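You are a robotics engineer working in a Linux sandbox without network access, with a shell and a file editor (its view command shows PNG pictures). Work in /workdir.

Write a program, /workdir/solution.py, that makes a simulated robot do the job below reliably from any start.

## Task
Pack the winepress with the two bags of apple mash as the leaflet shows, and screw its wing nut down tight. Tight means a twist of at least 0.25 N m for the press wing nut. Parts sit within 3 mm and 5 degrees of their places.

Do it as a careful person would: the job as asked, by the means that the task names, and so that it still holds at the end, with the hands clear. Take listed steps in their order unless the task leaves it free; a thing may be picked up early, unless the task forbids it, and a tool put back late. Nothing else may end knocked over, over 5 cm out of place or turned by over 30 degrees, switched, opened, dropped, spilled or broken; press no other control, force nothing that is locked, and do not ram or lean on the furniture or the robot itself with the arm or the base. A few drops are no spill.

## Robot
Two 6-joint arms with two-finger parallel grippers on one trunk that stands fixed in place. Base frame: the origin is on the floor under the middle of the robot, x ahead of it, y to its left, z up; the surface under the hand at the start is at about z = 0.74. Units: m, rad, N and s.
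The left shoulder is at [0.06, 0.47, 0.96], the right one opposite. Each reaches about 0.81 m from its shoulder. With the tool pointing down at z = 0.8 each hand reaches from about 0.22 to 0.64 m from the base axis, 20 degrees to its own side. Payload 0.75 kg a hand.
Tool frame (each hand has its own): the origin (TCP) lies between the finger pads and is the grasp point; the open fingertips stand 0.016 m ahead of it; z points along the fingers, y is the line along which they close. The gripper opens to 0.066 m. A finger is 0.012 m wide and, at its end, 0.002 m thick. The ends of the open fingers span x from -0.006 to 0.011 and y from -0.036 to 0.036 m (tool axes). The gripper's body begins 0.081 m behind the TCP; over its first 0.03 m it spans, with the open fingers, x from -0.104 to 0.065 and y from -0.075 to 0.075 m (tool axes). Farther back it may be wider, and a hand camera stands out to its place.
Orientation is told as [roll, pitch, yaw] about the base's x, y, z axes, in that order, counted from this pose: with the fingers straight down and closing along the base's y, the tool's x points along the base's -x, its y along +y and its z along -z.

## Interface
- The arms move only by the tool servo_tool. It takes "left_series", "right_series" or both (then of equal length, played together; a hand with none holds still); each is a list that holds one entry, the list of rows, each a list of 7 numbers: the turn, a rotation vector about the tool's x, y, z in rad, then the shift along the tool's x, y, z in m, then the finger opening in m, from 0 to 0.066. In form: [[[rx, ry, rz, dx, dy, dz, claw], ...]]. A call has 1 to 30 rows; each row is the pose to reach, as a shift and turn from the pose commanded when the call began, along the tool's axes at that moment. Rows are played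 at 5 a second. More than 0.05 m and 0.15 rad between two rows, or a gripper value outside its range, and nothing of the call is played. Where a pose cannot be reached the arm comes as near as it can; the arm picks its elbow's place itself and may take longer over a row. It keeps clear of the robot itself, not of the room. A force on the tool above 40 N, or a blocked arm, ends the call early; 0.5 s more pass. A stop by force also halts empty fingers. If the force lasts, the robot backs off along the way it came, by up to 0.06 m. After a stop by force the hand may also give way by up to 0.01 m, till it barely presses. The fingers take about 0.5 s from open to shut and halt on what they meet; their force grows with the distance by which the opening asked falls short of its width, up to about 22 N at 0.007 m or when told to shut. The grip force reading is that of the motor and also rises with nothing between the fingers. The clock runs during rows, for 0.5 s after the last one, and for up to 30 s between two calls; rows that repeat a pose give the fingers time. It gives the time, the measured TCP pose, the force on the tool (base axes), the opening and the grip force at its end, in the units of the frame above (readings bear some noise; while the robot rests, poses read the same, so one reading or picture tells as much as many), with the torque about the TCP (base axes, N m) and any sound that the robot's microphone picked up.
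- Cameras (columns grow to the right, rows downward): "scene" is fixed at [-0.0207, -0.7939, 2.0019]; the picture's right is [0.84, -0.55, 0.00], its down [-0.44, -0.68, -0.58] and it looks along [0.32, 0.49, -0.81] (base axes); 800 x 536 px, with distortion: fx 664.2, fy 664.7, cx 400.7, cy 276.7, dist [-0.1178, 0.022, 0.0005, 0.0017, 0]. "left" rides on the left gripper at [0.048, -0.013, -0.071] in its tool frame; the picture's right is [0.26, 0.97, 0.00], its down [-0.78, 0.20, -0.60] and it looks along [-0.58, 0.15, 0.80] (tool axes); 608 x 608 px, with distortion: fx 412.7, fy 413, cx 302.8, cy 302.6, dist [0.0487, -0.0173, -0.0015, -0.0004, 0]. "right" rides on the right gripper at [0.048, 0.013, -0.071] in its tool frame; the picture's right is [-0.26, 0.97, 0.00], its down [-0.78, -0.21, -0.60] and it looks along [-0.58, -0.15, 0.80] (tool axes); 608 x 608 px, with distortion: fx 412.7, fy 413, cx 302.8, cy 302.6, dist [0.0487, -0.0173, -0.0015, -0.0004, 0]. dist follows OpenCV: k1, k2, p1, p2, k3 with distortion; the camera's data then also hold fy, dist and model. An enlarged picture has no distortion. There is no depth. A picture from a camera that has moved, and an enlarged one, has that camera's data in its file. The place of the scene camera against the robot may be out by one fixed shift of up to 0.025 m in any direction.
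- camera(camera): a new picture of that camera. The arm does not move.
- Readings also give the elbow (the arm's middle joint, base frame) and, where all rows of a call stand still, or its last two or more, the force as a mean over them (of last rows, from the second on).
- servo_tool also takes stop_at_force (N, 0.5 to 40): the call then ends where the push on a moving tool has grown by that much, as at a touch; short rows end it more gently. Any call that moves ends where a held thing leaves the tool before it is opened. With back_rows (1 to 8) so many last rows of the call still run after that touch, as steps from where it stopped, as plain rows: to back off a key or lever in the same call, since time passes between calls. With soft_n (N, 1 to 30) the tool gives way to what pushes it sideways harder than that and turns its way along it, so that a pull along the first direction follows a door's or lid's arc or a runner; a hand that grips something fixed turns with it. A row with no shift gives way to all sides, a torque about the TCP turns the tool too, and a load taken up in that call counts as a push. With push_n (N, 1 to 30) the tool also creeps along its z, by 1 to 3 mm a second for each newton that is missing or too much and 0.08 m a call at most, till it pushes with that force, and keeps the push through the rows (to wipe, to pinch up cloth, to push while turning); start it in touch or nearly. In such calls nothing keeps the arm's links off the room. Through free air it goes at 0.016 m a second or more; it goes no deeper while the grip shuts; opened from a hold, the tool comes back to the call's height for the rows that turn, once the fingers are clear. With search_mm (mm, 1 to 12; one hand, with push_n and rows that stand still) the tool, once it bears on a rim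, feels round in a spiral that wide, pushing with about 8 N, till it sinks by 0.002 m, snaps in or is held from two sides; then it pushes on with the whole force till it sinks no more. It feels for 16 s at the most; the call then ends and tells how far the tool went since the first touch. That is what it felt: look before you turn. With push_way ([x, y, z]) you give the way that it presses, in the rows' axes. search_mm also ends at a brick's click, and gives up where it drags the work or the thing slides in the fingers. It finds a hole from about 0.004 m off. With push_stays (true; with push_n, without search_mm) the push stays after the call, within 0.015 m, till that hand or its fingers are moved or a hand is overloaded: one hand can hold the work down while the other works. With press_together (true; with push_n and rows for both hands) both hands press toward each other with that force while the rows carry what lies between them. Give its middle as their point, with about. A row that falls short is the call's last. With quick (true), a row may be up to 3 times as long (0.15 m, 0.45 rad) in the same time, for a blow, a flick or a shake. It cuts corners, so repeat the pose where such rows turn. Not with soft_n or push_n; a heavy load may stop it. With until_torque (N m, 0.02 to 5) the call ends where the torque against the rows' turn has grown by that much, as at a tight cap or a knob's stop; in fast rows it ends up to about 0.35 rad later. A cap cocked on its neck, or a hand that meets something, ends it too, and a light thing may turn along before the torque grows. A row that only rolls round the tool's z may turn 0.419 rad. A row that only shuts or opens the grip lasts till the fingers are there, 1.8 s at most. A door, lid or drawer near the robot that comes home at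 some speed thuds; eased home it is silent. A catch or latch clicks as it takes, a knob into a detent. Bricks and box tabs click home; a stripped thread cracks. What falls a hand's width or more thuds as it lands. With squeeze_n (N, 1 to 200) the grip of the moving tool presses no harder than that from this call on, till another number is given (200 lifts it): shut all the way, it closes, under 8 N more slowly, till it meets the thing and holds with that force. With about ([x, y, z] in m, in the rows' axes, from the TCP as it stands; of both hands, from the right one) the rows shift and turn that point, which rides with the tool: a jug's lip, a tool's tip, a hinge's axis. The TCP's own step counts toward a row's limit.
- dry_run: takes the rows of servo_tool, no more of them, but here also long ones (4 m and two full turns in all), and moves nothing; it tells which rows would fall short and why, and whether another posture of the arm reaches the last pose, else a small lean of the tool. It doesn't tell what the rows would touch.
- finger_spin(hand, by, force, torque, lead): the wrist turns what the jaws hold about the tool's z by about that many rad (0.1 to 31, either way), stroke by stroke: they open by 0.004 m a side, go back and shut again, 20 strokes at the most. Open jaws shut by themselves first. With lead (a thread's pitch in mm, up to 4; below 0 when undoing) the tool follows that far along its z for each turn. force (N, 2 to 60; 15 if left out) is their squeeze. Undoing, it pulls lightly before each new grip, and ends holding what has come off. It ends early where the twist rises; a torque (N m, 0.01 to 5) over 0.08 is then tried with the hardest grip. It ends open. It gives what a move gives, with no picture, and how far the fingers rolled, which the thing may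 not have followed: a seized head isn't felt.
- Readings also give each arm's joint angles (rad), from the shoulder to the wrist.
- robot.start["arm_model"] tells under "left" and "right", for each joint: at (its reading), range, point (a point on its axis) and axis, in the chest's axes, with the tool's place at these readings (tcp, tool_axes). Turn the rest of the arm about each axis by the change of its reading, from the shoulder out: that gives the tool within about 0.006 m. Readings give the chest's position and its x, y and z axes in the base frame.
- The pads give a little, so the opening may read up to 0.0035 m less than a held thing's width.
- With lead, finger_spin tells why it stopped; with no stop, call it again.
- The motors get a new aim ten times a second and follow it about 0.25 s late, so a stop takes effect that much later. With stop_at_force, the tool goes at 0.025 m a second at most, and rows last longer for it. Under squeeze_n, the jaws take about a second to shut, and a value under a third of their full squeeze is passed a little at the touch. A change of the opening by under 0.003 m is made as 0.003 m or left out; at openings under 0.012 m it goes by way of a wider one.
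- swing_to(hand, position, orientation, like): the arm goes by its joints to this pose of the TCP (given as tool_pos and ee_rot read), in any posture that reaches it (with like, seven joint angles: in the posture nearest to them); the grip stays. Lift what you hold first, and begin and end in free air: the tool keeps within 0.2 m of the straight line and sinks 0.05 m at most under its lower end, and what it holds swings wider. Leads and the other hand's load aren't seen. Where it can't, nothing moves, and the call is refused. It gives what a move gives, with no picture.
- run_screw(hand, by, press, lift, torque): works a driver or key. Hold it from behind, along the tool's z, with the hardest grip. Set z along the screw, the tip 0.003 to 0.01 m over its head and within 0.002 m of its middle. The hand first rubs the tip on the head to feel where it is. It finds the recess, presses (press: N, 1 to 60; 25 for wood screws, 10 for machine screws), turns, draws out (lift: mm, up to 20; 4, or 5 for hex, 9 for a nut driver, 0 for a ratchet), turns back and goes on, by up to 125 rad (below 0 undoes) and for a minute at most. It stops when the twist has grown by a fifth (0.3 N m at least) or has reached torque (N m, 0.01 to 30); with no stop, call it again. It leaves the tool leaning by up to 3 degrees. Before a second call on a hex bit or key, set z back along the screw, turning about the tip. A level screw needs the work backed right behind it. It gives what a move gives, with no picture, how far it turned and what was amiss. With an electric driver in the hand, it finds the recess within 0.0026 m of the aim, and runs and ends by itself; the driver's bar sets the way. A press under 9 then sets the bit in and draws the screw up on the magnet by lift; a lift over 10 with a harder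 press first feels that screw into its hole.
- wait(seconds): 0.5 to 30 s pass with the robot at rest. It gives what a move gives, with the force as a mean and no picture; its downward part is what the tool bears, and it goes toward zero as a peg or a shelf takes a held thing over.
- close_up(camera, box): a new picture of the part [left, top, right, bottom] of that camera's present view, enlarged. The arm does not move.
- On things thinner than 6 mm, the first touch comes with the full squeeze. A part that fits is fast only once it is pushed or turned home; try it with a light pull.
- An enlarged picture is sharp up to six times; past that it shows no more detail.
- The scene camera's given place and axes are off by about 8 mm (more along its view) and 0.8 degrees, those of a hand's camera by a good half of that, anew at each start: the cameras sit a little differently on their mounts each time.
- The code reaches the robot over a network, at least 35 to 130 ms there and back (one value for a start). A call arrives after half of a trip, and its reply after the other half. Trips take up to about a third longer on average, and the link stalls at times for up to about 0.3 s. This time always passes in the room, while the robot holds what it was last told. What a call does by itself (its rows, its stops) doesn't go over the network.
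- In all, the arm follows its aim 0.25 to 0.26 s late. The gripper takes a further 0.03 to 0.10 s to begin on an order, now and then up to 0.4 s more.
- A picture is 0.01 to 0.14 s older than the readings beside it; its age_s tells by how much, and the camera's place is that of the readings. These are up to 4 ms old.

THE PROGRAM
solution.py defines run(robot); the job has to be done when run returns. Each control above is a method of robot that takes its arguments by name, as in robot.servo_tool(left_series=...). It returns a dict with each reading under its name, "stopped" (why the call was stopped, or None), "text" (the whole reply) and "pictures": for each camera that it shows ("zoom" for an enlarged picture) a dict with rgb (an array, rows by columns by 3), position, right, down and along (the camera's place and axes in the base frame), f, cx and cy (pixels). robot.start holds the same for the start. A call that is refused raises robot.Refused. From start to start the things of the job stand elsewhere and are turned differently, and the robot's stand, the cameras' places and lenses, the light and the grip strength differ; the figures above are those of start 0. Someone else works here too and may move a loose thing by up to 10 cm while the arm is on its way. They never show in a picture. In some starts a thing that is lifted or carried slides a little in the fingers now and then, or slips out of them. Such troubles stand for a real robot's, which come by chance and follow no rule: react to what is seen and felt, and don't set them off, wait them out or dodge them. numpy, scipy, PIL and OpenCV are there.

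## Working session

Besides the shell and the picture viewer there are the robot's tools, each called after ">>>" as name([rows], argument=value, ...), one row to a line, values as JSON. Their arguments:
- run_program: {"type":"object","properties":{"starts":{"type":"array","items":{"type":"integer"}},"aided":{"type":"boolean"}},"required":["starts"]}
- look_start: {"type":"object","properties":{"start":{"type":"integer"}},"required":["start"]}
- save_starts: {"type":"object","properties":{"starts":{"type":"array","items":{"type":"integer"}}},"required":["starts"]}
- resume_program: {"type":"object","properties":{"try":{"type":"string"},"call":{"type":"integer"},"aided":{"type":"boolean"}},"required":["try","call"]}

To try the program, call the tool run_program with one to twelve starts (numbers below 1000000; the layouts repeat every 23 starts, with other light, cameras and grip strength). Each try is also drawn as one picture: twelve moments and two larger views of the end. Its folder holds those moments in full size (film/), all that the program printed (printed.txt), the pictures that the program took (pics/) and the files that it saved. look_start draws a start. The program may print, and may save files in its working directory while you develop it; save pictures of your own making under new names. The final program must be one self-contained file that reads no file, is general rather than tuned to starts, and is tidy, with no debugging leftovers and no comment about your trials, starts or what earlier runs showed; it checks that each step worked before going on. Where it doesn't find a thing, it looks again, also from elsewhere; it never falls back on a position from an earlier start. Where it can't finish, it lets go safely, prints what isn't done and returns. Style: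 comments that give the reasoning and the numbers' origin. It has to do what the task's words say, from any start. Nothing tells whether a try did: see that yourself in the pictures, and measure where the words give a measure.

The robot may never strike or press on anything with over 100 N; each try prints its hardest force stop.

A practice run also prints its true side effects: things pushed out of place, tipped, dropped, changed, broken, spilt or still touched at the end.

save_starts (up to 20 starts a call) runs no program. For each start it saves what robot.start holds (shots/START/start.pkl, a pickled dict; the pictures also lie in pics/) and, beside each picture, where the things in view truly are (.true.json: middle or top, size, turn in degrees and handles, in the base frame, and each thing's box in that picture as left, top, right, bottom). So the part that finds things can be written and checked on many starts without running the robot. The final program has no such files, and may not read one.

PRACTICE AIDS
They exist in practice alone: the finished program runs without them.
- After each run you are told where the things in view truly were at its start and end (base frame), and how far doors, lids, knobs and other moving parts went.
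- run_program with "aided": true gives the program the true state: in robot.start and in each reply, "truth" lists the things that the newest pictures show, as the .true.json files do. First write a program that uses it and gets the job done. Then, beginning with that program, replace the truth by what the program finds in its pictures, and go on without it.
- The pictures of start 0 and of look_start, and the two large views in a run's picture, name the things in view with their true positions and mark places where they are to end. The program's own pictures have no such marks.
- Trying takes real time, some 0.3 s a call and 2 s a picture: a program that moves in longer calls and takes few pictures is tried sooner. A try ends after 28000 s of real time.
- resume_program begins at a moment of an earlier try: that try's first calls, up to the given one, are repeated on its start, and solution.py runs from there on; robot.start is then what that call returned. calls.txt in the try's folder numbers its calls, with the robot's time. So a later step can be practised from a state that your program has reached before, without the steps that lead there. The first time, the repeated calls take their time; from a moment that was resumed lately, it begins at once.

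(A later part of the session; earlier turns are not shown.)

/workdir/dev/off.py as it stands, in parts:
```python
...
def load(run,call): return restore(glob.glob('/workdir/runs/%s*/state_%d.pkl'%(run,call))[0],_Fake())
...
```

```bash
cd /workdir && cat src/50_arm.py src/60_room.py src/75_crank.py
```

```text
# ---------------------------------------------------------------- the arms

# Link lengths, the upper arm's kink and the joints' ranges (less a margin), from robot.start["arm_model"].
# The wrist's pitch is kept from straight, where its two rolls could not be told apart.
UPPER, FORE, HAND, KINK = 0.30594, 0.3, 0.2, 0.1974
LOWEST = np.array([-2.9, -1.7, 0.62, -2.6, 0.22, -2.98])
HIGHEST = np.array([2.9, 1.17, 2.95, 2.6, 2.12, 2.98])
RESERVE = np.array([[0.15, 0.1, 0.2, 0.3, 0.15, 0.05], [0.15, 0.04, 0.04, 0.3, 0.04, 0.05]])
WIDE_OPEN = 0.066
COUNT = 0.00153                     # one step of a joint's encoder, rad
STIFFNESS = np.array([100, 300, 220, 30, 60, 30])       # N m / rad, roughly, from leaning on a stop


class Trouble(Exception):
    """A step did not work out; the caller may try it again."""


def forward(q):
    """Elbow, wrist and tool pose, counted from the shoulder, for joint angles [..., 6]."""
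    waist = about(2, q[..., 0])
    elbow = UPPER * (waist @ about(1, q[..., 1] + KINK))[..., 2]
    fore = waist @ about(1, q[..., 1] + q[..., 2])
    wrist = elbow + FORE * fore[..., 2]
    rot = fore @ about(2, q[..., 3]) @ about(1, q[..., 4]) @ about(2, q[..., 5])
    return elbow, wrist, pose(wrist + HAND * rot[..., 2], rot)


def inverse(tool):
    """The joint angles for tool poses; a pose out of reach gives a straight elbow."""
    x, y, z = np.moveaxis(tool[..., :3, 3] - HAND * tool[..., :3, 2], -1, 0)
    bend = np.arccos(np.clip((x * x + y * y + z * z - UPPER ** 2 - FORE ** 2) / (2 * UPPER * FORE), -1, 1))
    waist = np.arctan2(y, x)
    lean = np.arctan2(np.hypot(x, y), z) - np.arctan2(FORE * np.sin(bend), UPPER + FORE * np.cos(bend))
    m = about(1, -lean - bend) @ about(2, -waist) @ tool[..., :3, :3]
    return np.stack([waist, lean - KINK, bend + KINK, np.arctan2(m[..., 1, 2], m[..., 0, 2]),
                     np.arccos(np.clip(m[..., 2, 2], -1, 1)), np.arctan2(m[..., 2, 1], -m[..., 2, 0])], -1)


def jacobian(q):
    """How the TCP shifts with each joint."""
    tools = forward(q + np.vstack([np.zeros(6), 1e-5 * np.eye(6)]))[2]
    return (tools[1:, :3, 3] - tools[0, :3, 3]).T / 1e-5


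def reachable(q, reserve=0.0):
    """`reserve` is the share of RESERVE that may be drawn on."""
    return ((q > LOWEST - reserve * RESERVE[0]) & (q < HIGHEST + reserve * RESERVE[1])).all(-1)


def strides(q):
    """The steps between postures, each as a share of what one row may move."""
    tool = forward(q)[2]
    cosine = ((tool[1:, :3, :3] * tool[:-1, :3, :3]).sum((1, 2)) - 1) / 2
    return np.maximum(norm(np.diff(tool[:, :3, 3], axis=0)) / 0.05, np.arccos(np.clip(cosine, -1, 1)) / 0.15)


def between(path, spacing):
    """The path through joint space, filled in so that no joint steps farther than `spacing`."""
    legs = [np.linspace(a, b, int(abs(b - a).max() / spacing) + 2)[1:] for a, b in zip(path, path[1:])]
    return np.vstack([path[:1], *legs])


class Arm:
    """One arm: where its tool truly is for a reading, and how to get it to a pose despite friction.
    Joint angles are kept as read, mirrored for the left arm so that one model serves both."""

    def __init__(self, robot, name):
        self.robot, self.name, self.side = robot, name, 1 if name == "left" else -1
        self.mirror = np.array([-self.side, 1, 1, -self.side, 1, -self.side])
        self.shoulder = pose((0.06, 0.47 * self.side, 0.96))
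        self.parked = np.array([-1.7 * self.side, -0.4, 1.97, 0, 1.57, 0])     # over the plinth, out of all pictures' way
        self.read(robot.start)
        stated = Rotation.from_euler("xyz", robot.start[name + "_ee_rot"]).as_matrix() @ np.diag([-1, 1, -1])
        self.given_mount = inv(pose(robot.start[name + "_tool_pos"], stated)) @ stated_pose(robot.start["pictures"][name])
        # What the readings get wrong: six joint offsets, the pose of the base, that of the camera.
        self.errors, self.sightings = np.zeros(18), []
        self.fix = np.eye(4)                # what the latest picture adds to that, good only nearby
        self.opening, self.load, self.grip = WIDE_OPEN, None, np.eye(4)
        self.goal, self.way, self.learnt = self.q.copy(), np.zeros(6), np.zeros((2, 6))
        self.palm, self.sent = palm_shape(self.side), None

    def read(self, reply):
        self.q = np.array(reply[self.name + "_joint angles"])[[0, 1, 3, 4, 5, 6]] * self.mirror
        self.width, self.force = reply[self.name + "_width"], np.array(reply[self.name + "_wrist_force"])

    # -- the calibrated model

    @property
    def base(self):
        return self.fix @ self.shoulder @ step(self.errors[6:12])

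    @property
    def mount(self):
        return self.given_mount @ step(self.errors[12:])

    def tool(self, q=None):
        return self.base @ forward((self.q if q is None else q) + self.errors[:6])[2]

    def joints(self, tool):
        return inverse(inv(self.base) @ tool) - self.errors[:6]

    def calibrate(self):
        """Fit the errors to the sightings: (reading, camera pose, information), where a sighting
        without a reading is that of the camera against its own fingers."""
        spread = np.r_[[0.05] * 6, 0.03, 0.03, 0.004, 0.006, 0.006, 0.03, [0.007] * 3, [0.012] * 3]
        floor = np.diag(np.r_[[0.5 * MM] * 3, [0.1 * DEG] * 3] ** 2)
        roots = [np.linalg.inv(np.linalg.cholesky(np.linalg.inv(information + np.eye(6)) + floor))
                 for _, _, information in self.sightings]

        def misses(e):
            base, mount = self.shoulder @ step(e[6:12]), self.given_mount @ step(e[12:])
            rows = [root @ step_of(inv(seen) @ (mount if q is None else base @ forward(q + e[:6])[2] @ mount))
                    for (q, seen, _), root in zip(self.sightings, roots)]
            return np.concatenate(rows + [e / spread])

        self.errors = least_squares(misses, self.errors, x_scale=spread, loss="soft_l1", f_scale=2.0).x
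        self.fix = np.eye(4)
        return norm(misses(self.errors)[:-18].reshape(-1, 6))

    def fingers(self, frame, shapes=FAT_FINGERS, rough=None, width=None):
        return [Body(shapes[side], frame @ flat(y=side * (width or self.width) / 2), rough=rough) for side in (1, -1)]

    def bodies(self, q=None, width=None):
        """The arm as the other one has to reckon with it, and as it may stand in a camera's way."""
        q = self.q if q is None else q
        tool, (elbow, wrist, _) = self.tool(q), forward(q + self.errors[:6])
        chain = [*apply(self.base, [(0, 0, -0.2), (0, 0, 0), elbow, wrist]), apply(tool, (0, 0, -0.15))]
        parts = self.fingers(tool, width=width) + [Body(self.palm, tool)]
        for a, b in zip(chain, chain[1:]):
            axis = unit(b - a)
            across = unit(np.cross(axis, (0.6, 0.8, 0.01)))
            parts.append(Body(limb_shape(round(norm(b - a), 2)), pose(a, np.c_[across, np.cross(axis, across), axis])))
        return parts

    # -- moving

    def lead(self, q, way):
        """How far the command has to run ahead of joints that move the given way (-1 or 1 each).
        Sag and friction were measured by stepping the joints to and fro; at the shoulder both
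        grow with the weight's moment. What a move shows beyond that is kept in `learnt`."""
        elbow, wrist, _ = forward(q)
        moment = 6.7 * UPPER * np.sin(q[1] + KINK) + 10.9 * np.hypot(*wrist[:2])
        sag = np.array([0, 0.002 + 0.0032 * moment, 0.0055, 0, 0, 0])
        friction = np.array([0.003, 0.005 + 0.0011 * moment, 0.008, 0.003, 0.004, 0.003])
        return way * friction - sag + self.learnt[(way > 0).astype(int), np.arange(6)]

    def anchor(self):
        """Rows count from the commanded pose, which is not told at the start or after a stop.
        A swing to where the arm already is makes it known."""
        self.goal, self.way = self.q.copy(), np.zeros(6)
        self.learnt[:] = 0
        aim = self.q + self.lead(self.q, self.way)
        self.sent = self.shoulder @ forward(aim)[2]
        angles = Rotation.from_matrix(self.sent[:3, :3] @ np.diag([-1, 1, -1])).as_euler("xyz")
        try:
            self.read(self.robot.swing_to(hand=self.name, position=self.sent[:3, 3].tolist(), orientation=angles.tolist(),
                                          like=np.insert(aim * self.mirror, 2, 0).tolist()))
            self.anchored = True
        except self.robot.Refused:
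            self.anchored = False

    def play(self, tools, **options):
        """Send commanded poses as rows. Returns why the robot stopped, if it did."""
        for first in range(0, len(tools), 30):
            rows = [np.r_[np.roll(step_of(inv(self.sent) @ t), 3), self.opening].tolist() for t in tools[first:first + 30]]
            try:
                reply = self.robot.servo_tool(**{self.name + "_series": [rows]}, **options)
            except self.robot.Refused as refusal:
                return str(refusal)
            self.read(reply)
            self.sent = tools[first:first + 30][-1]
            if reply["stopped"]:
                self.goal, self.way, self.anchored = self.q.copy(), np.zeros(6), False
                self.sent = self.shoulder @ forward(self.q)[2]
                return reply["stopped"]
        return None

    def follow(self, path, pace=0.8, free=True, **options):
        """Run through joint waypoints, easing in and out. `pace` is a share of the top speed; a
        move that is not `free` may end in touch, so its end says nothing about friction."""
        fine = between(np.vstack([self.goal, path]), 0.02)
        run = np.r_[0, np.cumsum(strides(fine) + 1e-9)]
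        count = int(run[-1] / pace + 2 * min(run[-1] / pace, 1)) + 1
        speeds = np.minimum(np.minimum(np.arange(count) + 1, count - np.arange(count)), 3)
        stations = np.stack([np.interp(np.cumsum(speeds) / speeds.sum() * run[-1], run, joint) for joint in fine.T], 1)
        aims, turned_at, before = [inverse(inv(self.shoulder) @ self.sent)], self.q.copy(), self.q
        self.learnt *= np.exp(-run[-1] / 20)
        for q in stations:
            going = abs(q - turned_at) > 0.6 * COUNT
            self.way, turned_at = np.where(going, np.sign(q - turned_at), self.way), np.where(going, q, turned_at)
            aim = q + self.lead(q, self.way)
            aims += list(np.linspace(aims[-1], aim, int(strides(np.array([aims[-1], aim]))[0] / 0.92) + 2)[1:])
        stopped = self.play(self.shoulder @ forward(np.array(aims[1:] + aims[-1:]))[2], **options)
        if stopped:
            raise Trouble(f"the {self.name} arm was stopped: {stopped}")
        self.goal = stations[-1]
        short = self.goal - self.q
        if free:
            moved, row = abs(self.q - before) > 1.5 * COUNT, (self.way > 0).astype(int)
            self.learnt[row, np.arange(6)] += np.clip(short, -0.01, 0.01)
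            self.learnt[1 - row, np.arange(6)] += 0.5 * moved * np.clip(short, -0.01, 0.01)
            self.learnt = np.clip(self.learnt, -0.025, 0.025)
            if abs(short).max() > 0.08:
                raise Trouble(f"the {self.name} arm fell short of its goal")

    def line(self, end, start=None):
        """Joint waypoints for a straight move of the tool, or None if it can't be made."""
        start = self.tool(self.goal) if start is None else start
        shift, swing = end[:3, 3] - start[:3, 3], turn_of(end[:3, :3] @ start[:3, :3].T)
        shares = np.linspace(0, 1, int(max(norm(shift) / 0.01, norm(swing) / 0.05)) + 2)[:, None]
        path = self.joints(pose(start[:3, 3] + shares * shift, Rotation.from_rotvec(shares * swing).as_matrix() @ start[:3, :3]))
        return path if reachable(path, 1).all() and abs(np.diff(path, axis=0)).max() < 0.5 else None

    def slide_to(self, end, pace=0.3, within=None, free=True):
        """Move the tool straight to a pose and, if asked, creep on till it reads `within` of it."""
        path = self.line(end)
        if path is None:
            raise Trouble(f"the {self.name} arm can't reach there")
        self.follow(path[1:], pace, free)
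        for _ in range(4 if within else 0):
            miss = step_of(inv(end) @ self.tool())
            if norm(miss[:3]) + 0.04 * norm(miss[3:]) < within:
                break
            self.follow(path[-1:], pace)

    def set_fingers(self, opening, **options):
        self.opening = float(np.clip(opening, 0, WIDE_OPEN))
        self.play(np.array([self.sent] * 3), **options)


# ---------------------------------------------------------------- keeping clear

WIDE = 16 * MM                      # berth on the way from one spot to another
SNUG = 1.2 * MM                     # least gap beside a finger that pictures guide
LEVERS = np.array([0.5, 0.5, 0.35, 0.15, 0.2, 0.08])    # roughly how far the hand goes for each joint's radian


def to_segment(points, a, b):
    along = b - a
    share = ((points - a) * along).sum(-1, keepdims=True) / ((along * along).sum(-1, keepdims=True) + 1e-12)
    return norm(points - a - np.clip(share, 0, 1) * along)


def carry(tools, points):
    return (points @ np.swapaxes(tools[:, :3, :3], 1, 2) + tools[:, None, :3, 3]).astype(np.float32)


def gaps_to(points, bodies, far):
    """For points [pose, point, xyz]: each pose's least distance from the bodies, up to `far`."""
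    gap, centres = np.full(points.shape[:2], far), points.mean(1)
    spans = norm(points - centres[:, None]).max(1)
    for body in bodies:
        shape = body.shape
        close = np.flatnonzero(norm(centres - apply(body.pose, shape.middle)) < spans + shape.radius + far)
        local = (points[close] - body.pose[:3, 3].astype(np.float32)) @ body.pose[:3, :3].astype(np.float32)
        rows, columns = np.nonzero((abs(local - shape.middle) < shape.half + far).all(2))
        for part in (slice(k, k + 8000) for k in range(0, len(rows), 8000)):
            cells = close[rows[part]], columns[part]
            gap[cells] = np.minimum(gap[cells], shape.distance(local[rows[part], columns[part]]))
    return gap.min(1)


class Room:
    """Everything that one arm must not touch: bodies, the table, the walls and the robot itself."""

    def __init__(self, arm, bodies, area):
        self.arm, self.bodies, self.area = arm, bodies, area

    def gaps(self, points, bodies, far):
        x, y, z = np.moveaxis(points, -1, 0)
        # Walls stand behind and to the left of the table; the robot's plinth is 0.09 higher than it.
        room = np.minimum.reduce([z - TABLE, self.area[1] - x, np.maximum(self.area[3] + 0.02 - y, 0.2 - x),
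                                  np.maximum(z - TABLE - 0.09, x - 0.2)])
        return np.minimum(room.min(1), gaps_to(points, bodies, far))

    def clearance(self, q, opening, grip=None, shape=None, between_fingers=(), fine=True, far=WIDE + 2 * MM):
        """The least gap for each posture. The hand's body and the arm, which pictures don't guide,
        count as fatter than they are. `shape` rides in the hand at the pose `grip`."""
        arm, spacing = self.arm, (4 if fine else 9) * MM
        elbow, wrist, tools = forward(q + arm.errors[:6])
        elbow, wrist, tools = apply(arm.base, elbow), apply(arm.base, wrist), arm.base @ tools
        points = [part[side].cloud(step_size) + (0, side * opening / 2, 0) for side in (1, -1)
                  for part, step_size in ((FINGER_TIPS, spacing), (FINGERS, 2 * spacing))]
        if shape is not None:
            points.append(apply(grip, shape.cloud(9 * MM)))
        limbs = np.stack([*np.linspace(elbow, wrist, 9), wrist + 0.04 * tools[:, :3, 2]], 1)
        everything = self.bodies + list(between_fingers)
        fingers = carry(tools, np.vstack(points))
        gap = [self.gaps(fingers, self.bodies, far), np.where(gaps_to(fingers, between_fingers, MM) > 0, far, -far),
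               self.gaps(carry(tools, arm.palm.cloud(14 * MM)), everything, far + 6 * MM) - 6 * MM,
               self.gaps(limbs.astype(np.float32), everything, far + 0.042) - 0.042]
        hand = carry(tools, np.vstack([arm.palm.cloud(30 * MM), *(p[::6] for p in points)]))
        shoulder = arm.base[:3, 3]
        for a, b, radius in ((shoulder - 0.2 * UP, shoulder, 0.09), (shoulder, elbow[:, None], 0.05)):
            gap.append(to_segment(hand, a, b).min(1) - radius)
        # The housing behind the hand swings close to the forearm; that gap is known well.
        housing = carry(tools, arm.palm.pieces[2])
        gap.append(np.where(to_segment(housing, elbow[:, None], wrist[:, None]).min(1) > 0.036, far, -far))
        return np.min(gap, 0)

    def waypoints(self, ends, count, chance):
        """Postures near either end or on the way between: the hand raised, drawn aside and turned.
        Most of them keep upright what is upright at the ends."""
        share = np.clip(chance.uniform(-0.8, 1.8, (count, 1)), 0, 1)
        q, ups = ends[0] + share * (ends[1] - ends[0]), self.arm.tool(ends)[:, 2, :3]
        tools = self.arm.tool(q)
        up = np.einsum("nij,nj->ni", tools[:, :3, :3], unit(ups[0] + share * (ups[1] - ups[0])))
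        shifts = chance.normal(0, 0.4, (count, 3)) + 0.7 * UP - 0.3 * tools[:, :3, 2]
        shifts[::4, 2] = 0                      # for a way out from under something
        shifts *= 0.02 + 0.26 * chance.random((count, 1)) ** 2
        swings = chance.normal(0, 1.5, (count, 3)) * norm(shifts)[:, None] * (chance.random((count, 3)) ** 3 + UP)
        rots = (Rotation.from_rotvec(swings) * Rotation.from_rotvec(np.cross(up, UP))).as_matrix() @ tools[:, :3, :3]
        others = self.arm.joints(pose(tools[:, :3, 3] + shifts, rots))
        return others[reachable(others) & (abs(others - q).max(1) < 1.3)]

    def route(self, goal, berth=WIDE):
        """Straight legs in joint space from the arm's present goal to another. A load is carried
        level and no higher than need be."""
        arm, ends, chance = self.arm, np.array([self.arm.goal, goal]), np.random.default_rng(0)
        load = (arm.grip, arm.load.shape) if arm.load else (None, None)
        opening, end_tools = arm.width if arm.load else arm.opening, arm.tool(ends)
        end_gaps = self.clearance(ends, opening, *load, fine=False, far=berth)
        end_gaps = np.minimum(end_gaps - MM, 0.6 * end_gaps)

        def clear(q):
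            # Near either end the gap need only grow from what it is there. Elsewhere empty
            # fingers stay above the tallest loose part, wherever that may have been put.
            tools = arm.tool(q)
            away = norm(tools[:, None, :3, 3] - end_tools[:, :3, 3]) + 0.06 * norm(norm(tools[:, None, :3, :3] - end_tools[:, :3, :3]))
            floor = np.minimum((end_tools[:, 2, 3] - 0.004 + 0.3 * away).min(1), TABLE + 0.12)
            good = tools[:, 2, 3] > (TABLE if arm.load else floor)
            need = np.minimum((end_gaps + 0.12 * away).min(1), berth)
            for part in np.array_split(np.flatnonzero(good), good.sum() // 64 + 1) if good.any() else ():
                good[part] = self.clearance(q[part], opening, *load, fine=False, far=berth + 2 * MM) >= need[part]
            return good

        @lru_cache(None)
        def snag(a, b):
            """A posture on the leg between two nodes that is not clear, if there is one."""
            for spacing in (0.15, 0.025):
                leg = between(nodes[[a, b]], spacing)
                hits = leg[~clear(leg)]
                if len(hits):
                    return hits[len(hits) // 2]

        for count in (100, 250, 400, 400):
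            nodes = self.waypoints(ends, count, chance)
            nodes = np.vstack([ends, nodes[clear(nodes)]])
            cost = norm((nodes[:, None] - nodes) * LEVERS)
            if arm.load:
                halfway = arm.tool((nodes[:, None] + nodes) / 2)
                tilt = norm(halfway[..., 2, :3] - end_tools[:, 2, :3].mean(0))
                cost *= 1 + (tilt / (15 * DEG)) ** 2 + (halfway[..., 2, 3] - TABLE) / 0.1
            cost += 0.03
            snag.cache_clear()
            # A leg is checked only once the best way uses it. A snag also counts against the legs near it.
            for _ in range(count // 2):
                before, stops = dijkstra(cost, indices=0, return_predecessors=True)[1], [1]
                while stops[0] > 0:
                    stops.insert(0, before[stops[0]])
                if stops[0] < 0:
                    break
                leg = next((leg for leg in zip(stops, stops[1:]) if snag(*leg) is not None), None)
                if leg is None:
                    return nodes[stops[1:]]
                miss = to_segment(snag(*leg) * LEVERS, nodes[:, None] * LEVERS, nodes * LEVERS)
                cost += 0.3 * np.exp(-(miss / 0.03) ** 2)
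                cost[leg] = np.inf
            berth *= 1 if count < 400 else 0.6
        raise Trouble(f"no clear way for the {arm.name} arm")


# ---------------------------------------------------------------- screwing the nut down

WING = 24.9 * MM                    # height of the wings' axis above the nut's underside
LEVER = 42 * MM                     # where the finger pushes a wing: just inside its knob
PITCH = 1.8 * MM                    # of the spindle's thread
SEAT = TABLE + 206 * MM             # top of the upper blocks
TIGHT = 0.40                        # N m: well over the 0.25 asked, and short of dragging the blocks round


class Crank:
    """Turns the nut by pushing a wing round with the shut fingertips, half a turn at a stroke and
    always on the side towards the arm. The press is too far off for a hand to stand upright over
    it, but this way the hand may lean."""

    def __init__(self, bench, nut):
        self.bench, self.nut, self.height = bench, nut, nut.pose[2, 3]
        self.axis, offers = bench.press.pose[:3, 3] * (1, 1, 0), []
        for arm in bench.arms:
            heading = np.arctan2(*(self.axis - arm.base[:3, 3])[1::-1])
            self.end = heading + 60 * DEG       # a stroke runs from 60 degrees before the near side to 120 after it
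            for lean in np.arange(0, 53, 4):
                for roll in np.arange(0, 360, 45):
                    self.rot = about(2, heading) @ about(1, -lean * DEG) @ DOWN @ about(2, roll * DEG)
                    tools = self.tools(self.end + np.arange(-1, 16) * 15 * DEG)
                    tools = np.vstack([tools, backed(tools[::-1], 50 * MM)])
                    cost = strain(arm, tools[:, None])[0] + (lean / 30) ** 2 + abs(arm.joints(tools)[0, 5]) / 10
                    if cost < np.inf and carry(tools, arm.palm.corners)[..., 2].min() > self.height + 20 * MM:
                        offers.append((cost, arm, self.rot, self.end))
        if not offers:
            raise Trouble("no hand reaches round the wing nut")
        _, self.arm, self.rot, self.end = min(offers, key=lambda offer: offer[0])
        self.idle = []              # (angle, twist read) while the nut runs freely: the arm's own friction

    def tools(self, angles):
        """The tool's poses that touch a wing at these angles from behind, 12 mm from the tip.
        There the wing's axis and the fingers' are 12 mm apart."""
        out = about(2, np.asarray(angles))[..., 0]
        touch = self.axis + LEVER * out + (self.height + WING) * UP - 12 * MM * unit(np.cross(self.rot[:, 2], out))
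        return pose(touch - self.rot @ (PAD[0], 0, 2 * MM), self.rot)

    def see_nut(self, backs):
        """Find the nut's height and turn, from above both ends of the stroke."""
        bench, arm, nut, views = self.bench, self.arm, self.nut, []
        for angle in backs:
            bench.travel(arm, arm.joints(backed(self.tools(self.end + angle), 70 * MM)))
            views.append(bench.view_of_press(arm, nut))
        results = []
        for yaw in np.arange(9) * 20 * DEG:
            nut.expect(flat(*self.axis[:2], self.height, yaw), spread_of(0.5, 3, 0.5, 10))
            results.append((np.prod(support(fit(views, [nut], (10, 4, 1.5)), nut)), nut.pose))
        nut.expect(max(results, key=lambda result: result[0])[1])
        self.height = nut.pose[2, 3]
        if support(fit(views, [nut], (1.5,)), nut)[1] < 0.55:
            raise Trouble("the wing nut is not seen on the spindle")

    def engage(self):
        """Come down well behind the wing that is next."""
        arm = self.arm
        self.angle = self.end + (yaw_of(self.nut.pose) - self.end - 10 * DEG) % np.pi + 45 * DEG
        arm.slide_to(backed(self.tools(self.angle), 50 * MM), 0.5)
        arm.slide_to(self.tools(self.angle), 0.25, free=False)
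        self.advance(30 * DEG)

    def disengage(self):
        self.arm.slide_to(self.tools(self.angle + 25 * DEG), 0.15, free=False)
        self.arm.slide_to(backed(self.arm.tool(self.arm.goal), 50 * MM), 0.4)

    def advance(self, by, force=0.0, **options):
        """Move the finger on clockwise from where it is, with `force` on top. Returns how far it went."""
        arm, before = self.arm, self.angle
        path = arm.joints(self.tools(np.linspace(before, before - by, int(by / (8 * DEG)) + 2)[1:]))
        arm.follow(path + jacobian(path[-1]).T @ about(2, before - by) @ (0, -force, 0) / STIFFNESS, 0.2, free=False, **options)
        angles = before + np.arange(-by / DEG - 20, 20, 0.25) * DEG
        self.angle = angles[norm((self.tools(angles) - arm.tool())[:, :3, 3]).argmin()]
        return before - self.angle

    def push(self, by, force=0.0, **options):
        """Push the wing on, beginning a new stroke if need be. Returns how far it went, and the twist read."""
        if self.angle < self.end + 5 * DEG:
            self.disengage()
            self.engage()
        went = self.advance(min(by, self.angle - self.end + 5 * DEG), force, **options)
        self.height = max(self.height - PITCH * went / (2 * np.pi), SEAT)
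        self.nut.expect(flat(*self.axis[:2], self.height, self.angle))
        return went, LEVER * self.arm.force @ about(2, self.angle)[:, 1]

    def tighten(self):
        """Go on in steps so short that the arm can't strip the thread. Where the nut holds back,
        push harder by degrees till the twist, less the arm's friction, is enough."""
        force = 0.0
        for _ in range(240):
            went, twist = self.push(6 * DEG, force)
            nearby = [idle for angle, idle in self.idle if abs(angle - self.angle) < 25 * DEG]
            twist -= np.clip(np.median(nearby or [0.2]), 0.1, 0.3)
            if twist > TIGHT and went < 6 * DEG:
                return twist
            force = force + 1.5 if went < 3.5 * DEG else max(force - 1.5 * (went > 6 * DEG), 0)
            if force > 30:
                raise Trouble("the finger is stuck at the wing nut")
        raise Trouble("the wing nut does not come tight")

    def screw_down(self):
        self.bench.park(self.bench.other(self.arm))
        self.arm.opening = 0
        self.see_nut((0, np.pi))
        self.engage()
        # Till the last turn the steps are long, with a stop in case the pile is higher than it should be.
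        while self.height > SEAT + 1.2 * PITCH:
            _, twist = self.push(40 * DEG, stop_at_force=15)
            self.idle.append((self.angle, twist))
        twist = self.tighten()
        self.disengage()
        self.see_nut((np.pi, 0))
        if self.height > SEAT + 3 * MM:
            raise Trouble("the wing nut is held up above the blocks")
        return twist
```

```bash
cd /workdir && cat dev/hook.py dev/plan_dry.py dev/off.py tools/show.sh dev/hist.py
```

```text
# ==== development hooks ====
import pickle, time, json, os, traceback
np.set_printoptions(precision=2, suppress=True, linewidth=200)
exec(open('/workdir/dev/util.py').read())
_PP = pickle.load(open('/workdir/dev/presses.pkl', 'rb'))
_START = int(os.getcwd().split('start')[-1].split('_')[0]) if 'start' in os.getcwd() else -1
class _D: n = 0; truth = []; bench = None; t = 0; calls = 0; t0 = time.time()
_log = open('log.txt', 'w')
def note(*a): print('[%d %.0f]' % (_D.calls, _D.t), *a, file=_log, flush=True)
class _Robot:
    def __init__(s, r): s.r = r; s.start = r.start; s.Refused = r.Refused
    def __getattr__(s, name):
        def call(**k):
            _D.calls += 1
            try: rep = getattr(s.r, name)(**k)
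            except s.Refused as e: note('REFUSED', name, str(e)[:300]); raise
            if 'truth' in rep and name in ('camera', 'close_up'): _D.truth = rep['truth']
            _D.t = rep.get('t', _D.t); _D.last = rep
            for line in rep.get('text', '').split('\n'):
                if any(w in line.lower() for w in ('sound', 'heard', 'thud', 'crack', 'click')): note('SOUND', line[:200])
            if rep.get('stopped'): note('STOPPED', name, rep['stopped'])
            return rep
        return call
def _to_world():
    p = _D.bench.press.pose
    return p @ inv(flat(*(_PP[_START % 23] if _START % 23 in _PP else np.round(p[:2, 3] / .05) * .05), TABLE))
def _err(thing, at=None):
    at = thing.pose if at is None else at
    c = [_to_world() @ true_pose(t)[1] for t in _D.truth if t['name'] in KIND and KIND[t['name']] is thing.shape]
    if not c: return '?'
    T = min(c, key=lambda T: norm(apply(T, thing.shape.middle) - apply(at, thing.shape.middle)))
    d = (apply(at, thing.shape.middle) - apply(T, thing.shape.middle)) @ T[:3, :3] / MM
    return '(%.1f %.1f %.1f | %.1f t%.1f)' % (*d, wrap(yaw_of(inv(T) @ at), thing.kind.period) / DEG, np.arccos(min(at[2, 2], 1)) / DEG)
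_fit = fit
def fit(views, bodies, reaches=(12, 5)):
    every = _fit(views, bodies, reaches); _D.n += 1
    cv2.imwrite('f%04d.jpg' % _D.n, draw(every[-1]), [cv2.IMWRITE_JPEG_QUALITY, 85]); _D.every = every
    return every
def after(cls, name):
    def deco(f):
        orig = getattr(cls, name)
        def wrapped(*a, **k):
            r = orig(*a, **k); f(r, *a, **k); return r
        setattr(cls, name, wrapped)
    return deco
_binit = Bench.__init__
def _init(s, robot): _D.bench = s; _binit(s, robot if isinstance(robot, _Robot) else _Robot(robot))
Bench.__init__ = _init
@after(Bench, 'survey')
def _(r, b, *a, **k):
    note('survey f%d press' % _D.n, b.press.pose[:2, 3], '%.1f' % (yaw_of(b.press.pose) / DEG), 'area', b.area, 'cpu %.0f' % time.process_time())
    for t in b.things: note('   ', t.kind.name, t.middle, _err(t))
@after(Arm, 'calibrate')
def _(r, a):
    m = np.concatenate([l.match for l in _D.every])
    note('calib f%d' % _D.n, a.name, '%d %.2f' % (len(m), (m > .5).mean()), 'res', r.round(1), 'j', (a.errors[:6] / DEG).round(1), 'b', (a.errors[6:9] / MM).round(0), (a.errors[9:12] / DEG).round(1), 'm', (a.errors[12:15] / MM).round(1), (a.errors[15:] / DEG).round(1))
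_tinit = Trouble.__init__
def _t(s, *a): note('TROUBLE f%d' % _D.n, *a); _tinit(s, *a)
Trouble.__init__ = _t
def _sup(*b): return '%d %.2f' % support(_D.every, *b)
def _dev(at, target, shape):
    d = inv(target) @ at
    return '<%.1f %.1f %.1f | %.1f %.1f %.1f>' % (*((apply(d, shape.middle) - shape.middle) / MM), *(turn_of(d[:3, :3]) / DEG))
def _true_dev(thing, target):
    c = [_to_world() @ true_pose(t)[1] for t in _D.truth if t['name'] in KIND and KIND[t['name']] is thing.shape]
    if not c: return '?'
    T = min(c, key=lambda T: norm(apply(T, thing.shape.middle) - apply(target, thing.shape.middle)))
    if thing.kind.period < 4 and abs(wrap(yaw_of(inv(target) @ T))) > 1.6: T = T @ flat(yaw=np.pi)
    tt = min([t for t in _D.truth if t['name'] in KIND and KIND[t['name']] is thing.shape], key=lambda t: norm(apply(_to_world(), t['centre']) - apply(T, thing.shape.middle)))
    return _dev(T, target, thing.shape).replace('| 0.0 0.0', '|').replace('| -0.0 0.0', '|').replace('| 0.0 -0.0', '|').replace('| -0.0 -0.0', '|') + ('tilt%s' % tt['tilt'] if tt.get('tilt') else '')
_locate = Bench.locate
def _l(b, thing, views, *a):
    try: _locate(b, thing, views, *a)
    finally: note('  locate f%d' % _D.n, thing.kind.name, _sup(thing), 'err', _err(thing))
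Bench.locate = _l
@after(Bench, 'view_of_press')
def _(r, b, arm, *a):
    m = _D.every[0].match; t = arm.tool()[:3, 3]
    _D.fixnote = 'f%d %d %.2f fix %s %.2f' % (_D.n, len(m), (m > .5).mean() if len(m) else 0, ((t - apply(inv(arm.fix), t)) / MM).round(1), norm(turn_of(arm.fix[:3, :3])) / DEG)
@after(Bench, 'see_load')
def _(r, b, arm, view):
    note('  load f%d' % _D.n, '%s %.2f' % (r, arm.grip_seen), 'slid', _dev(arm.grip, _D.lay, arm.load.shape), 'err', _err(arm.load), getattr(_D, 'fixnote', ''), 'w %.1f' % (arm.width / MM), 'F', arm.force); _D.fixnote = ''
_squared = squared_up
def squared_up(*a): _D.lay = _squared(*a); return _D.lay
@after(Packer, 'guide')
def _(r, p, arm, target, *a): note(' guided', _dev(arm.load.pose, target, arm.load.shape), 'true', _true_dev(arm.load, target))
_inspect = Bench.inspect
def _i(b, t, views):
    try: _inspect(b, t, views)
    finally:
        T = t.place.target(t.place.nearest_turn(t.pose))
        note('PUT f%d' % _D.n, t.kind.name, t.resting, _sup(t), _dev(t.pose, T, t.shape), 'TRUE', _true_dev(t, T), 'real %.0f' % (time.time() - _D.t0))
Bench.inspect = _i
def _nut(): return [(t['foot_top_z'][0], t['yaw'], t.get('tilt')) for t in _D.truth if 'nut' in t['name']]
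@after(Crank, 'see_nut')
def _(r, c, *a): note('NUT f%d' % _D.n, c.arm.name, 'lean %.0f' % (np.arccos(-c.rot[2, 2]) / DEG), _sup(c.nut), 'z %.1f yaw %.0f' % ((c.height - TABLE) / MM, yaw_of(c.nut.pose) / DEG), _nut())
@after(Crank, 'push')
def _(r, c, by, force=0, **k): note('  crank %.0f F %.1f: angle %.0f went %.1f twist %.2f' % (by / DEG, force, c.angle / DEG, r[0] / DEG, r[1]), c.arm.force)
@after(Bench, 'undisturbed')
def _(r, b):
    if not r: note('TROUBLE disturbed')
@after(Planner, 'pick')
def _(r, p):
    g = p.kind.grasps[r[1]]
    note('PICK', p.kind.name, r[0].name, r[2].middle, 'site', (apply(g, PAD) / MM).round(), 'lean %.0f' % (np.arccos(-g[2, 2]) / DEG), 'ROLL' if abs(g[2, 1]) > .01 else '')

_D.moves = []
_follow = Arm.follow
def _f(a, path, pace=0.8, free=True, **k):
    q0 = a.q.copy(); _follow(a, path, pace, free, **k)
    _D.moves.append((a.name, q0, a.goal.copy(), inverse(inv(a.shoulder) @ a.sent), a.q.copy(), a.way.copy(), a.load and a.load.kind.name, free, a.force.copy(), _D.calls))
Arm.follow = _f
# ---- checkpoints
import io
def _globals():
    g = {}
    for k, v in list(globals().items()):
        if isinstance(v, (Shape, Kind)): g[k] = v
        if isinstance(v, type) and k[0] != '_': g[k] = v
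    return g
def checkpoint(obj):
    names = {id(v): k for k, v in _globals().items()}
    class P(pickle.Pickler):
        def persistent_id(s, o): return 'robot' if isinstance(o, _Robot) else 'Planner' if isinstance(o, Planner) else names.get(id(o))
    with open('state_%d.pkl' % _D.calls, 'wb') as f: P(f).dump(obj)
    note('checkpoint', _D.calls)
def restore(path, robot):
    r = _Robot(robot); g = _globals()
    class U(pickle.Unpickler):
        def persistent_load(s, k): return r if k == 'robot' else g[k]
    _D.calls = int(path.split('_')[-1][:-4])
    o = U(open(path, 'rb')).load(); _D.bench = getattr(o, 'bench', o)
    return o
_D.views = []
@after(Bench, 'look')
def _(view, b, arm, spot):
    _D.views.append(dict(call=_D.calls, arm=arm.name, q=arm.q.copy(), tool=inv(arm.fix) @ arm.tool(), mount=arm.mount, width=arm.width, view=view.camera, load=arm.load and arm.load.kind.name, grip=arm.grip, truth=_D.truth, other=b.other(arm).q.copy(),
                         press=b.press.pose, things=[(t.kind.name, t.pose, bool(t.place), t is arm.load) for t in b.things]))
def dump_views():
    pickle.dump(_D.moves, open('moves.pkl', 'wb'))
    for v in _D.views: v['view'] = getattr(v['view'], 'pose', v['view'])
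    pickle.dump((_D.views, [(a.errors, a.given_mount, a.sightings) for a in _D.bench.arms]), open('views.pkl', 'wb'))
@after(Packer, 'bring_one')
def _(r, p, *a): checkpoint(p)
@after(Packer, 'recover')
def _(r, p, *a): checkpoint(p)
@after(Packer, '__init__')
def _(r, p, *a): _D.packer = p; checkpoint(p)
_run = run
def run(robot):
    try:
        if robot.start.get('t', 0) > 1:
            P = _D.packer = restore(open('/workdir/dev/resume.txt').read().strip(), robot)
            try: P.pack()
            except Trouble as e: print('Stopping', e)
            P.stand_back(); P.report()
        else: _run(robot)
        b = _D.bench; b.overview(); seen = list(_D.truth)
        for v in reversed(_D.views):
            seen += [t for t in v['truth'] if not any(t['name'] == u['name'] and norm(np.subtract(t['centre'], u['centre'])) < .012 for u in seen)]
        _D.truth = seen
        if seen: note('FINAL', ' '.join(t.kind.name[:3] + _true_dev(t, t.place.target(t.place.nearest_turn(t.pose))).replace('.0', '') for t in b.things if t.place))
    except Exception: note(traceback.format_exc())
    dump_views(); note('done real %.0f cpu %.0f' % (time.time() - _D.t0, time.process_time()))
exec(open('/workdir/dev/off.py').read()); os.chdir('/workdir'); note=lambda *a:None
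import multiprocessing as mp
class R: pass
KK={k.shape:k for k in KINDS+(PINS,)}
LEAF={2:(711,-18,-7),3:(737,-153,5),4:(698,-110,-3),5:(723,65,5),6:(805,-77,1),7:(692,-151,-4),8:(733,-127,-3),9:(759,-36,8),10:(722,-88,8),11:(699,-46,5),13:(747,-84,0),14:(704,-162,-10),15:(723,-85,10),16:(771,32,-7),17:(765,-86,8),18:(680,-50,-5)}
def bench_of(s):
    st,T=start_of(s); r=R(); r.start=st; r.Refused=Exception; b=Bench(r); px,py=_PP[s]
    for a in b.arms: a.q=a.goal=a.parked
    b.area=np.array([px-.225,px+.525,py-.675,py+.675]); b.press=Body(PRESS,flat(px,py,TABLE)); L=LEAF.get(s,(px*1e3+260,py*1e3,0)); b.fixtures=[b.press,Body(LEAFLET,flat(L[0]*MM,L[1]*MM,TABLE,L[2]*DEG))]
    b.things=[Thing(KK[k],P) for k,P in (true_pose(t) for t in T if t['name'] in KIND)]
    return b
def bring(b,op,out,tilts):
    kind=op[0].kind; pl=Planner(b,[t for t in b.things if t.kind is kind and not t.place],op); arm,k,thing=pl.pick()
    def grab(arm,k):
        arm.opening=kind.widths[k]+ROOMY; n1=len(b.room(arm,alone=False).route(arm.joints(backed(thing.pose@kind.grasps[k],LOOK))))
        arm.load=thing; arm.grip=inv(kind.grasps[k]); arm.width=kind.widths[k]; g=thing.pose@kind.grasps[k]
        out.append('%s %s%.0f%s'%(kind.name[:3],arm.name[0],np.arccos(-g[2,2])/DEG,'' if kind.true[k] else 'R')); return n1
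    def go(arm,entry):
        t1=time.time(); legs=b.room(arm,alone=False).route(arm.joints(entry@inv(arm.grip))); T=arm.tool(between([arm.goal,*legs],.03))@arm.grip
        tilts.append((np.arccos(T[:,2,2].min().clip(-1,1))/DEG,(T[:,2,3].max()-max(T[0,2,3],T[-1,2,3]))/MM,len(legs),10*(time.time()-t1))); arm.q=arm.goal=legs[-1]
    grab(arm,k); arm.q=arm.goal=arm.joints(shifted(thing.pose,lift_of(kind)*UP)@kind.grasps[k])
    for _ in range(4):
        o=pl.place(arm)
        if o: go(arm,o[0].target(o[1],*kind.way[0])); thing.pose=o[0].target(o[1]); thing.place=o[0]; break
        thing.times_moved+=1; P=None if kind is PINS else pl.stopover(arm)
        if P is not None: go(arm,shifted(P,LIFT*UP)); thing.pose=P; out[-1]+=' FERRY'; break
        m=pl.meeting(arm)
        if m is None: raise Trouble('no meeting')
        go(arm,m[0]); thing.pose=m[0]; out[-1]+=' HAND z%.2f'%(m[0][2,3]-TABLE); taker=b.other(arm); grab(taker,m[1]); taker.q=taker.goal=taker.joints(m[0]@kind.grasps[m[1]])
        arm.goal=arm.q=arm.joints(backed(arm.tool(),LOOK)); arm.load=None; b.room(arm,alone=False).route(arm.parked); arm.q=arm.goal=arm.parked; arm=taker
    arm.load=None; arm.q=arm.goal=arm.parked
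def dry(s):
    b=bench_of(s); out=[]; t0=time.time(); tilts=[]
    try:
      for places in leaflet_steps(b.press.pose):
        for it in range(8):
            op=[p for p in places if not any(t.place is p for t in b.things)]
            if op: bring(b,op,out,tilts)
      c=Crank(b,[t for t in b.things if t.kind is NUTS][0]); out.append('crank %s%.0f'%(c.arm.name[0],np.arccos(-c.rot[2,2])/DEG))
    except Trouble as e: out.append('!!! %s'%e)
    return '%d %.0fs '%(s,time.time()-t0)+'; '.join(out),tilts
if __name__=='__main__':
    with mp.Pool(2) as pool: Rs=pool.map(dry,list(map(int,sys.argv[1:])) or range(20),1)
    for line,_ in Rs: print(line)
    print('tilt, extra height percentiles 50 75 90 100',np.percentile(np.array(sum((t for _,t in Rs),[])),(50,75,90,100),axis=0).round().T)
# offline: load src + hook, restore a checkpoint
import os,sys,glob,time
os.environ['OPENBLAS_NUM_THREADS']='1'
os.makedirs('/tmp/off_start0',exist_ok=True); os.chdir('/tmp/off_start0')
for f in sorted(glob.glob('/workdir/src/*.py'))+['/workdir/dev/hook.py']: exec(compile(open(f).read(),f,'exec'))
class _Fake:
    start={}; Refused=Exception
def load(run,call): return restore(glob.glob('/workdir/runs/%s*/state_%d.pkl'%(run,call))[0],_Fake())
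def desc(kind,k):
    g=kind.grasps[k]; return 'site%s z%s x%s'%((apply(g,PAD)/MM).round(),g[:3,2].round(2),g[:3,0].round(1))
#!/bin/bash
# show.sh run-dir : the main lines of a log
grep -E "PICK|FINAL|SOUND|PUT|TROUBLE|STOPPED|REFUSED|survey|Error|done|NUT|line [0-9]+" $1/log.txt | grep -v wrapped | cut -c1-${2:-170}
# history of the true deviations of placed parts (world axes) over the views of a run
exec(open('/workdir/dev/off.py').read())
for run in sys.argv[1:]:
    d=glob.glob('/workdir/runs/%s*'%run)[0]; s=int(d.split('start')[-1]); V,_=pickle.load(open(d+'/views.pkl','rb'))
    px,py=_PP[s%23] if s%23 in _PP else np.round(V[0]['press'][:2,3]/.05)*.05
    steps=leaflet_steps(flat(px,py,TABLE)); last={}
    print(run)
    for v in V:
        out=[]
        for t in v['truth']:
            if t['name'] not in KIND: continue
            k,T=true_pose(t)
            for i,places in enumerate(steps):
                for j,p in enumerate(places):
                    if p.kind.shape is not k: continue
                    tg=p.target(p.nearest_turn(T)); dv=(apply(T,k.middle)-apply(tg,k.middle))/MM
                    if norm(dv[:2])<8 and abs(dv[2])<1.6:
                        cur=(round(dv[0]*2)/2,round(dv[1]*2)/2,round(wrap(yaw_of(inv(tg)@T))/DEG),t.get('tilt') or 0)
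                        if last.get((i,j))!=cur: out.append('%s%d(%g %g|%g%s)'%(p.kind.name[:3],j,*cur[:3],' t%g'%cur[3] if cur[3] else '')); last[i,j]=cur
        if out: print('  ',v['call'],'[%s]'%(v['load'] or '-'),' '.join(out))
```

```bash
cd /workdir && ls shots/16 shots/16/pics runs | head -80 && python3 -c "
import json,glob
for f in glob.glob('shots/16/pics/*scene*.true.json'):
    for t in json.load(open(f))['things'] if isinstance(json.load(open(f)),dict) else json.load(open(f)): print({k:v for k,v in t.items() if k!='box'})
" | cut -c1-260; cat dev/util.py
```

```text
runs:
002_start2
003_start2
004_start2
005_start1
005_start13
005_start15
006_start6
007_start6
008_start2
009_start2
010_start2
010_start7
011_start0
011_start12
011_start15
011_start18
011_start2
011_start3
011_start5
011_start7
012_start2
013_start2
014_start2
015_start2
016_start2
017_start2
018_start2
019_start0
019_start1
019_start3
019_start4
019_start5
019_start6

shots/16:
pics
start.pkl

shots/16/pics:
000_left.json
000_left.png
000_left.true.json
000_right.json
000_right.png
000_right.true.json
000_scene.json
000_scene.png
000_scene.true.json
{'name': 'apple mash bag', 'centre': [0.33, 0.026, 0.774], 'size': [0.105, 0.044, 0.068], 'yaw': -97.0, 'tilt': 0, 'foot_top_z': [0.74, 0.808]}
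{'name': 'basket half', 'centre': [0.501, 0.198, 0.785], 'size': [0.165, 0.064, 0.09], 'yaw': -68.0, 'tilt': 0, 'foot_top_z': [0.74, 0.83]}
{'name': 'locking pin', 'centre': [0.386, -0.129, 0.768], 'size': [0.008, 0.032, 0.044], 'yaw': -95.0, 'tilt': 0, 'foot_top_z': [0.746, 0.79]}
{'name': 'press board', 'centre': [0.37, 0.416, 0.755], 'size': [0.11, 0.053, 0.03], 'yaw': -93.0, 'tilt': 0, 'foot_top_z': [0.74, 0.77]}
{'name': 'press block', 'centre': [0.354, -0.359, 0.751], 'size': [0.085, 0.024, 0.022], 'yaw': 111.0, 'tilt': 0, 'foot_top_z': [0.74, 0.762]}
{'name': 'press block', 'centre': [0.422, -0.454, 0.751], 'size': [0.085, 0.024, 0.022], 'yaw': -23.0, 'tilt': 0, 'foot_top_z': [0.74, 0.762]}
{'name': 'apple mash bag', 'centre': [0.656, 0.339, 0.774], 'size': [0.105, 0.044, 0.068], 'yaw': 21.0, 'tilt': 0, 'foot_top_z': [0.74, 0.808]}
{'name': 'basket half', 'centre': [0.612, -0.152, 0.785], 'size': [0.165, 0.064, 0.09], 'yaw': 23.0, 'tilt': 0, 'foot_top_z': [0.74, 0.83]}
{'name': 'locking pin', 'centre': [0.382, -0.181, 0.768], 'size': [0.008, 0.032, 0.044], 'yaw': -95.0, 'tilt': 0, 'foot_top_z': [0.746, 0.79]}
{'name': 'press board', 'centre': [0.349, 0.267, 0.755], 'size': [0.11, 0.053, 0.03], 'yaw': 60.0, 'tilt': 0, 'foot_top_z': [0.74, 0.77]}
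{'name': 'press block', 'centre': [0.432, -0.342, 0.751], 'size': [0.085, 0.024, 0.022], 'yaw': -90.0, 'tilt': 0, 'foot_top_z': [0.74, 0.762]}
{'name': 'press block', 'centre': [0.599, -0.378, 0.751], 'size': [0.085, 0.024, 0.022], 'yaw': 177.0, 'tilt': 0, 'foot_top_z': [0.74, 0.762]}
{'name': 'press wing nut', 'centre': [0.532, -0.286, 0.757], 'size': [0.122, 0.065, 0.034], 'yaw': -16.0, 'tilt': 0, 'foot_top_z': [0.74, 0.774]}
{'name': 'pin holder', 'centre': [0.384, -0.155, 0.755], 'size': [0.1, 0.052, 0.03], 'yaw': -95.0, 'tilt': 0, 'foot_top_z': [0.74, 0.77]}
KIND={'apple mash bag':BAG,'basket half':BASKET,'locking pin':PIN,'press board':BOARD,'press block':BLOCK,'press wing nut':NUT,'pin holder':HOLDER}
OFF={BAG:31,BASKET:35.5,BOARD:28.5}
HALF={BAG:.034,BASKET:.045,BOARD:.015,PIN:.022,BLOCK:.011,NUT:.017,HOLDER:.015}
def true_pose(t):
    k=KIND[t['name']]; c=t['centre']; T=flat(c[0],c[1],c[2]-HALF[k] if t.get('tilt') else t['foot_top_z'][0],t['yaw']*DEG)
    if k in OFF: T=T@flat(yaw=np.pi/2)@flat(x=-OFF[k]*MM)
    if k is PIN: T=T@flat(z=0.024,yaw=np.pi/2)
    return k,T
def draw(lines,scale=1):
    im=cv2.resize(lines.view.rgb[...,::-1].clip(0,255).astype(np.uint8),None,fx=scale,fy=scale,interpolation=cv2.INTER_CUBIC)
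    if not len(lines.body): return im
    fr=np.array([b.pose for b in lines.bodies])[lines.body]
    px=lines.view.project(np.einsum('nij,nj->ni',fr[:,:3,:3],lines.point)+fr[:,:3,3])
    m=getattr(lines,'match',np.ones(len(px)))
    for p,w in zip(px,m): cv2.circle(im,tuple(int(x) for x in np.round(((p+.5)*scale-.5)*16)),16,(255,255,0) if w>.5 else (255,0,255),-1,cv2.LINE_AA,4)
    return im
def tile(ims,cols):
    h=max(i.shape[0] for i in ims); w=max(i.shape[1] for i in ims)
    M=np.zeros(((len(ims)+cols-1)//cols*h,cols*w,3),np.uint8)
    for k,i in enumerate(ims): M[k//cols*h:k//cols*h+i.shape[0],k%cols*w:k%cols*w+i.shape[1]]=i
    return M
def rpy(a): return Rotation.from_euler('xyz',a).as_matrix()@np.diag([-1.,1,-1])
def start_of(s):
    st=pickle.load(open(f'/workdir/shots/{s}/start.pkl','rb')); T={}
    for f in glob.glob(f'/workdir/shots/{s}/pics/*.true.json'):
        d=json.load(open(f))
        for t in (d if isinstance(d,list) else d['things']): T[(t['name'],tuple(t['centre']))]=t
    return st,list(T.values())
def colour_features(rgb):
    logs = np.log(rgb + 8.0)
    return np.stack([logs[..., 0] - logs[..., 1], logs[..., 1] - logs[..., 2], logs.mean(-1)], -1).astype(np.float32)
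PAINT=np.array([(60,160,60),(0,0,255),(0,220,255),(20,70,140),(255,230,200),(0,0,0),(255,255,255),(255,0,255)],np.float32)
def paint(v): return (colour_chances(v.rgb)@PAINT).astype(np.uint8)
def load_pic(path):
    p=json.load(open(path[:-4]+'.json')); p['rgb']=cv2.imread(path)[...,::-1].copy(); return p
```

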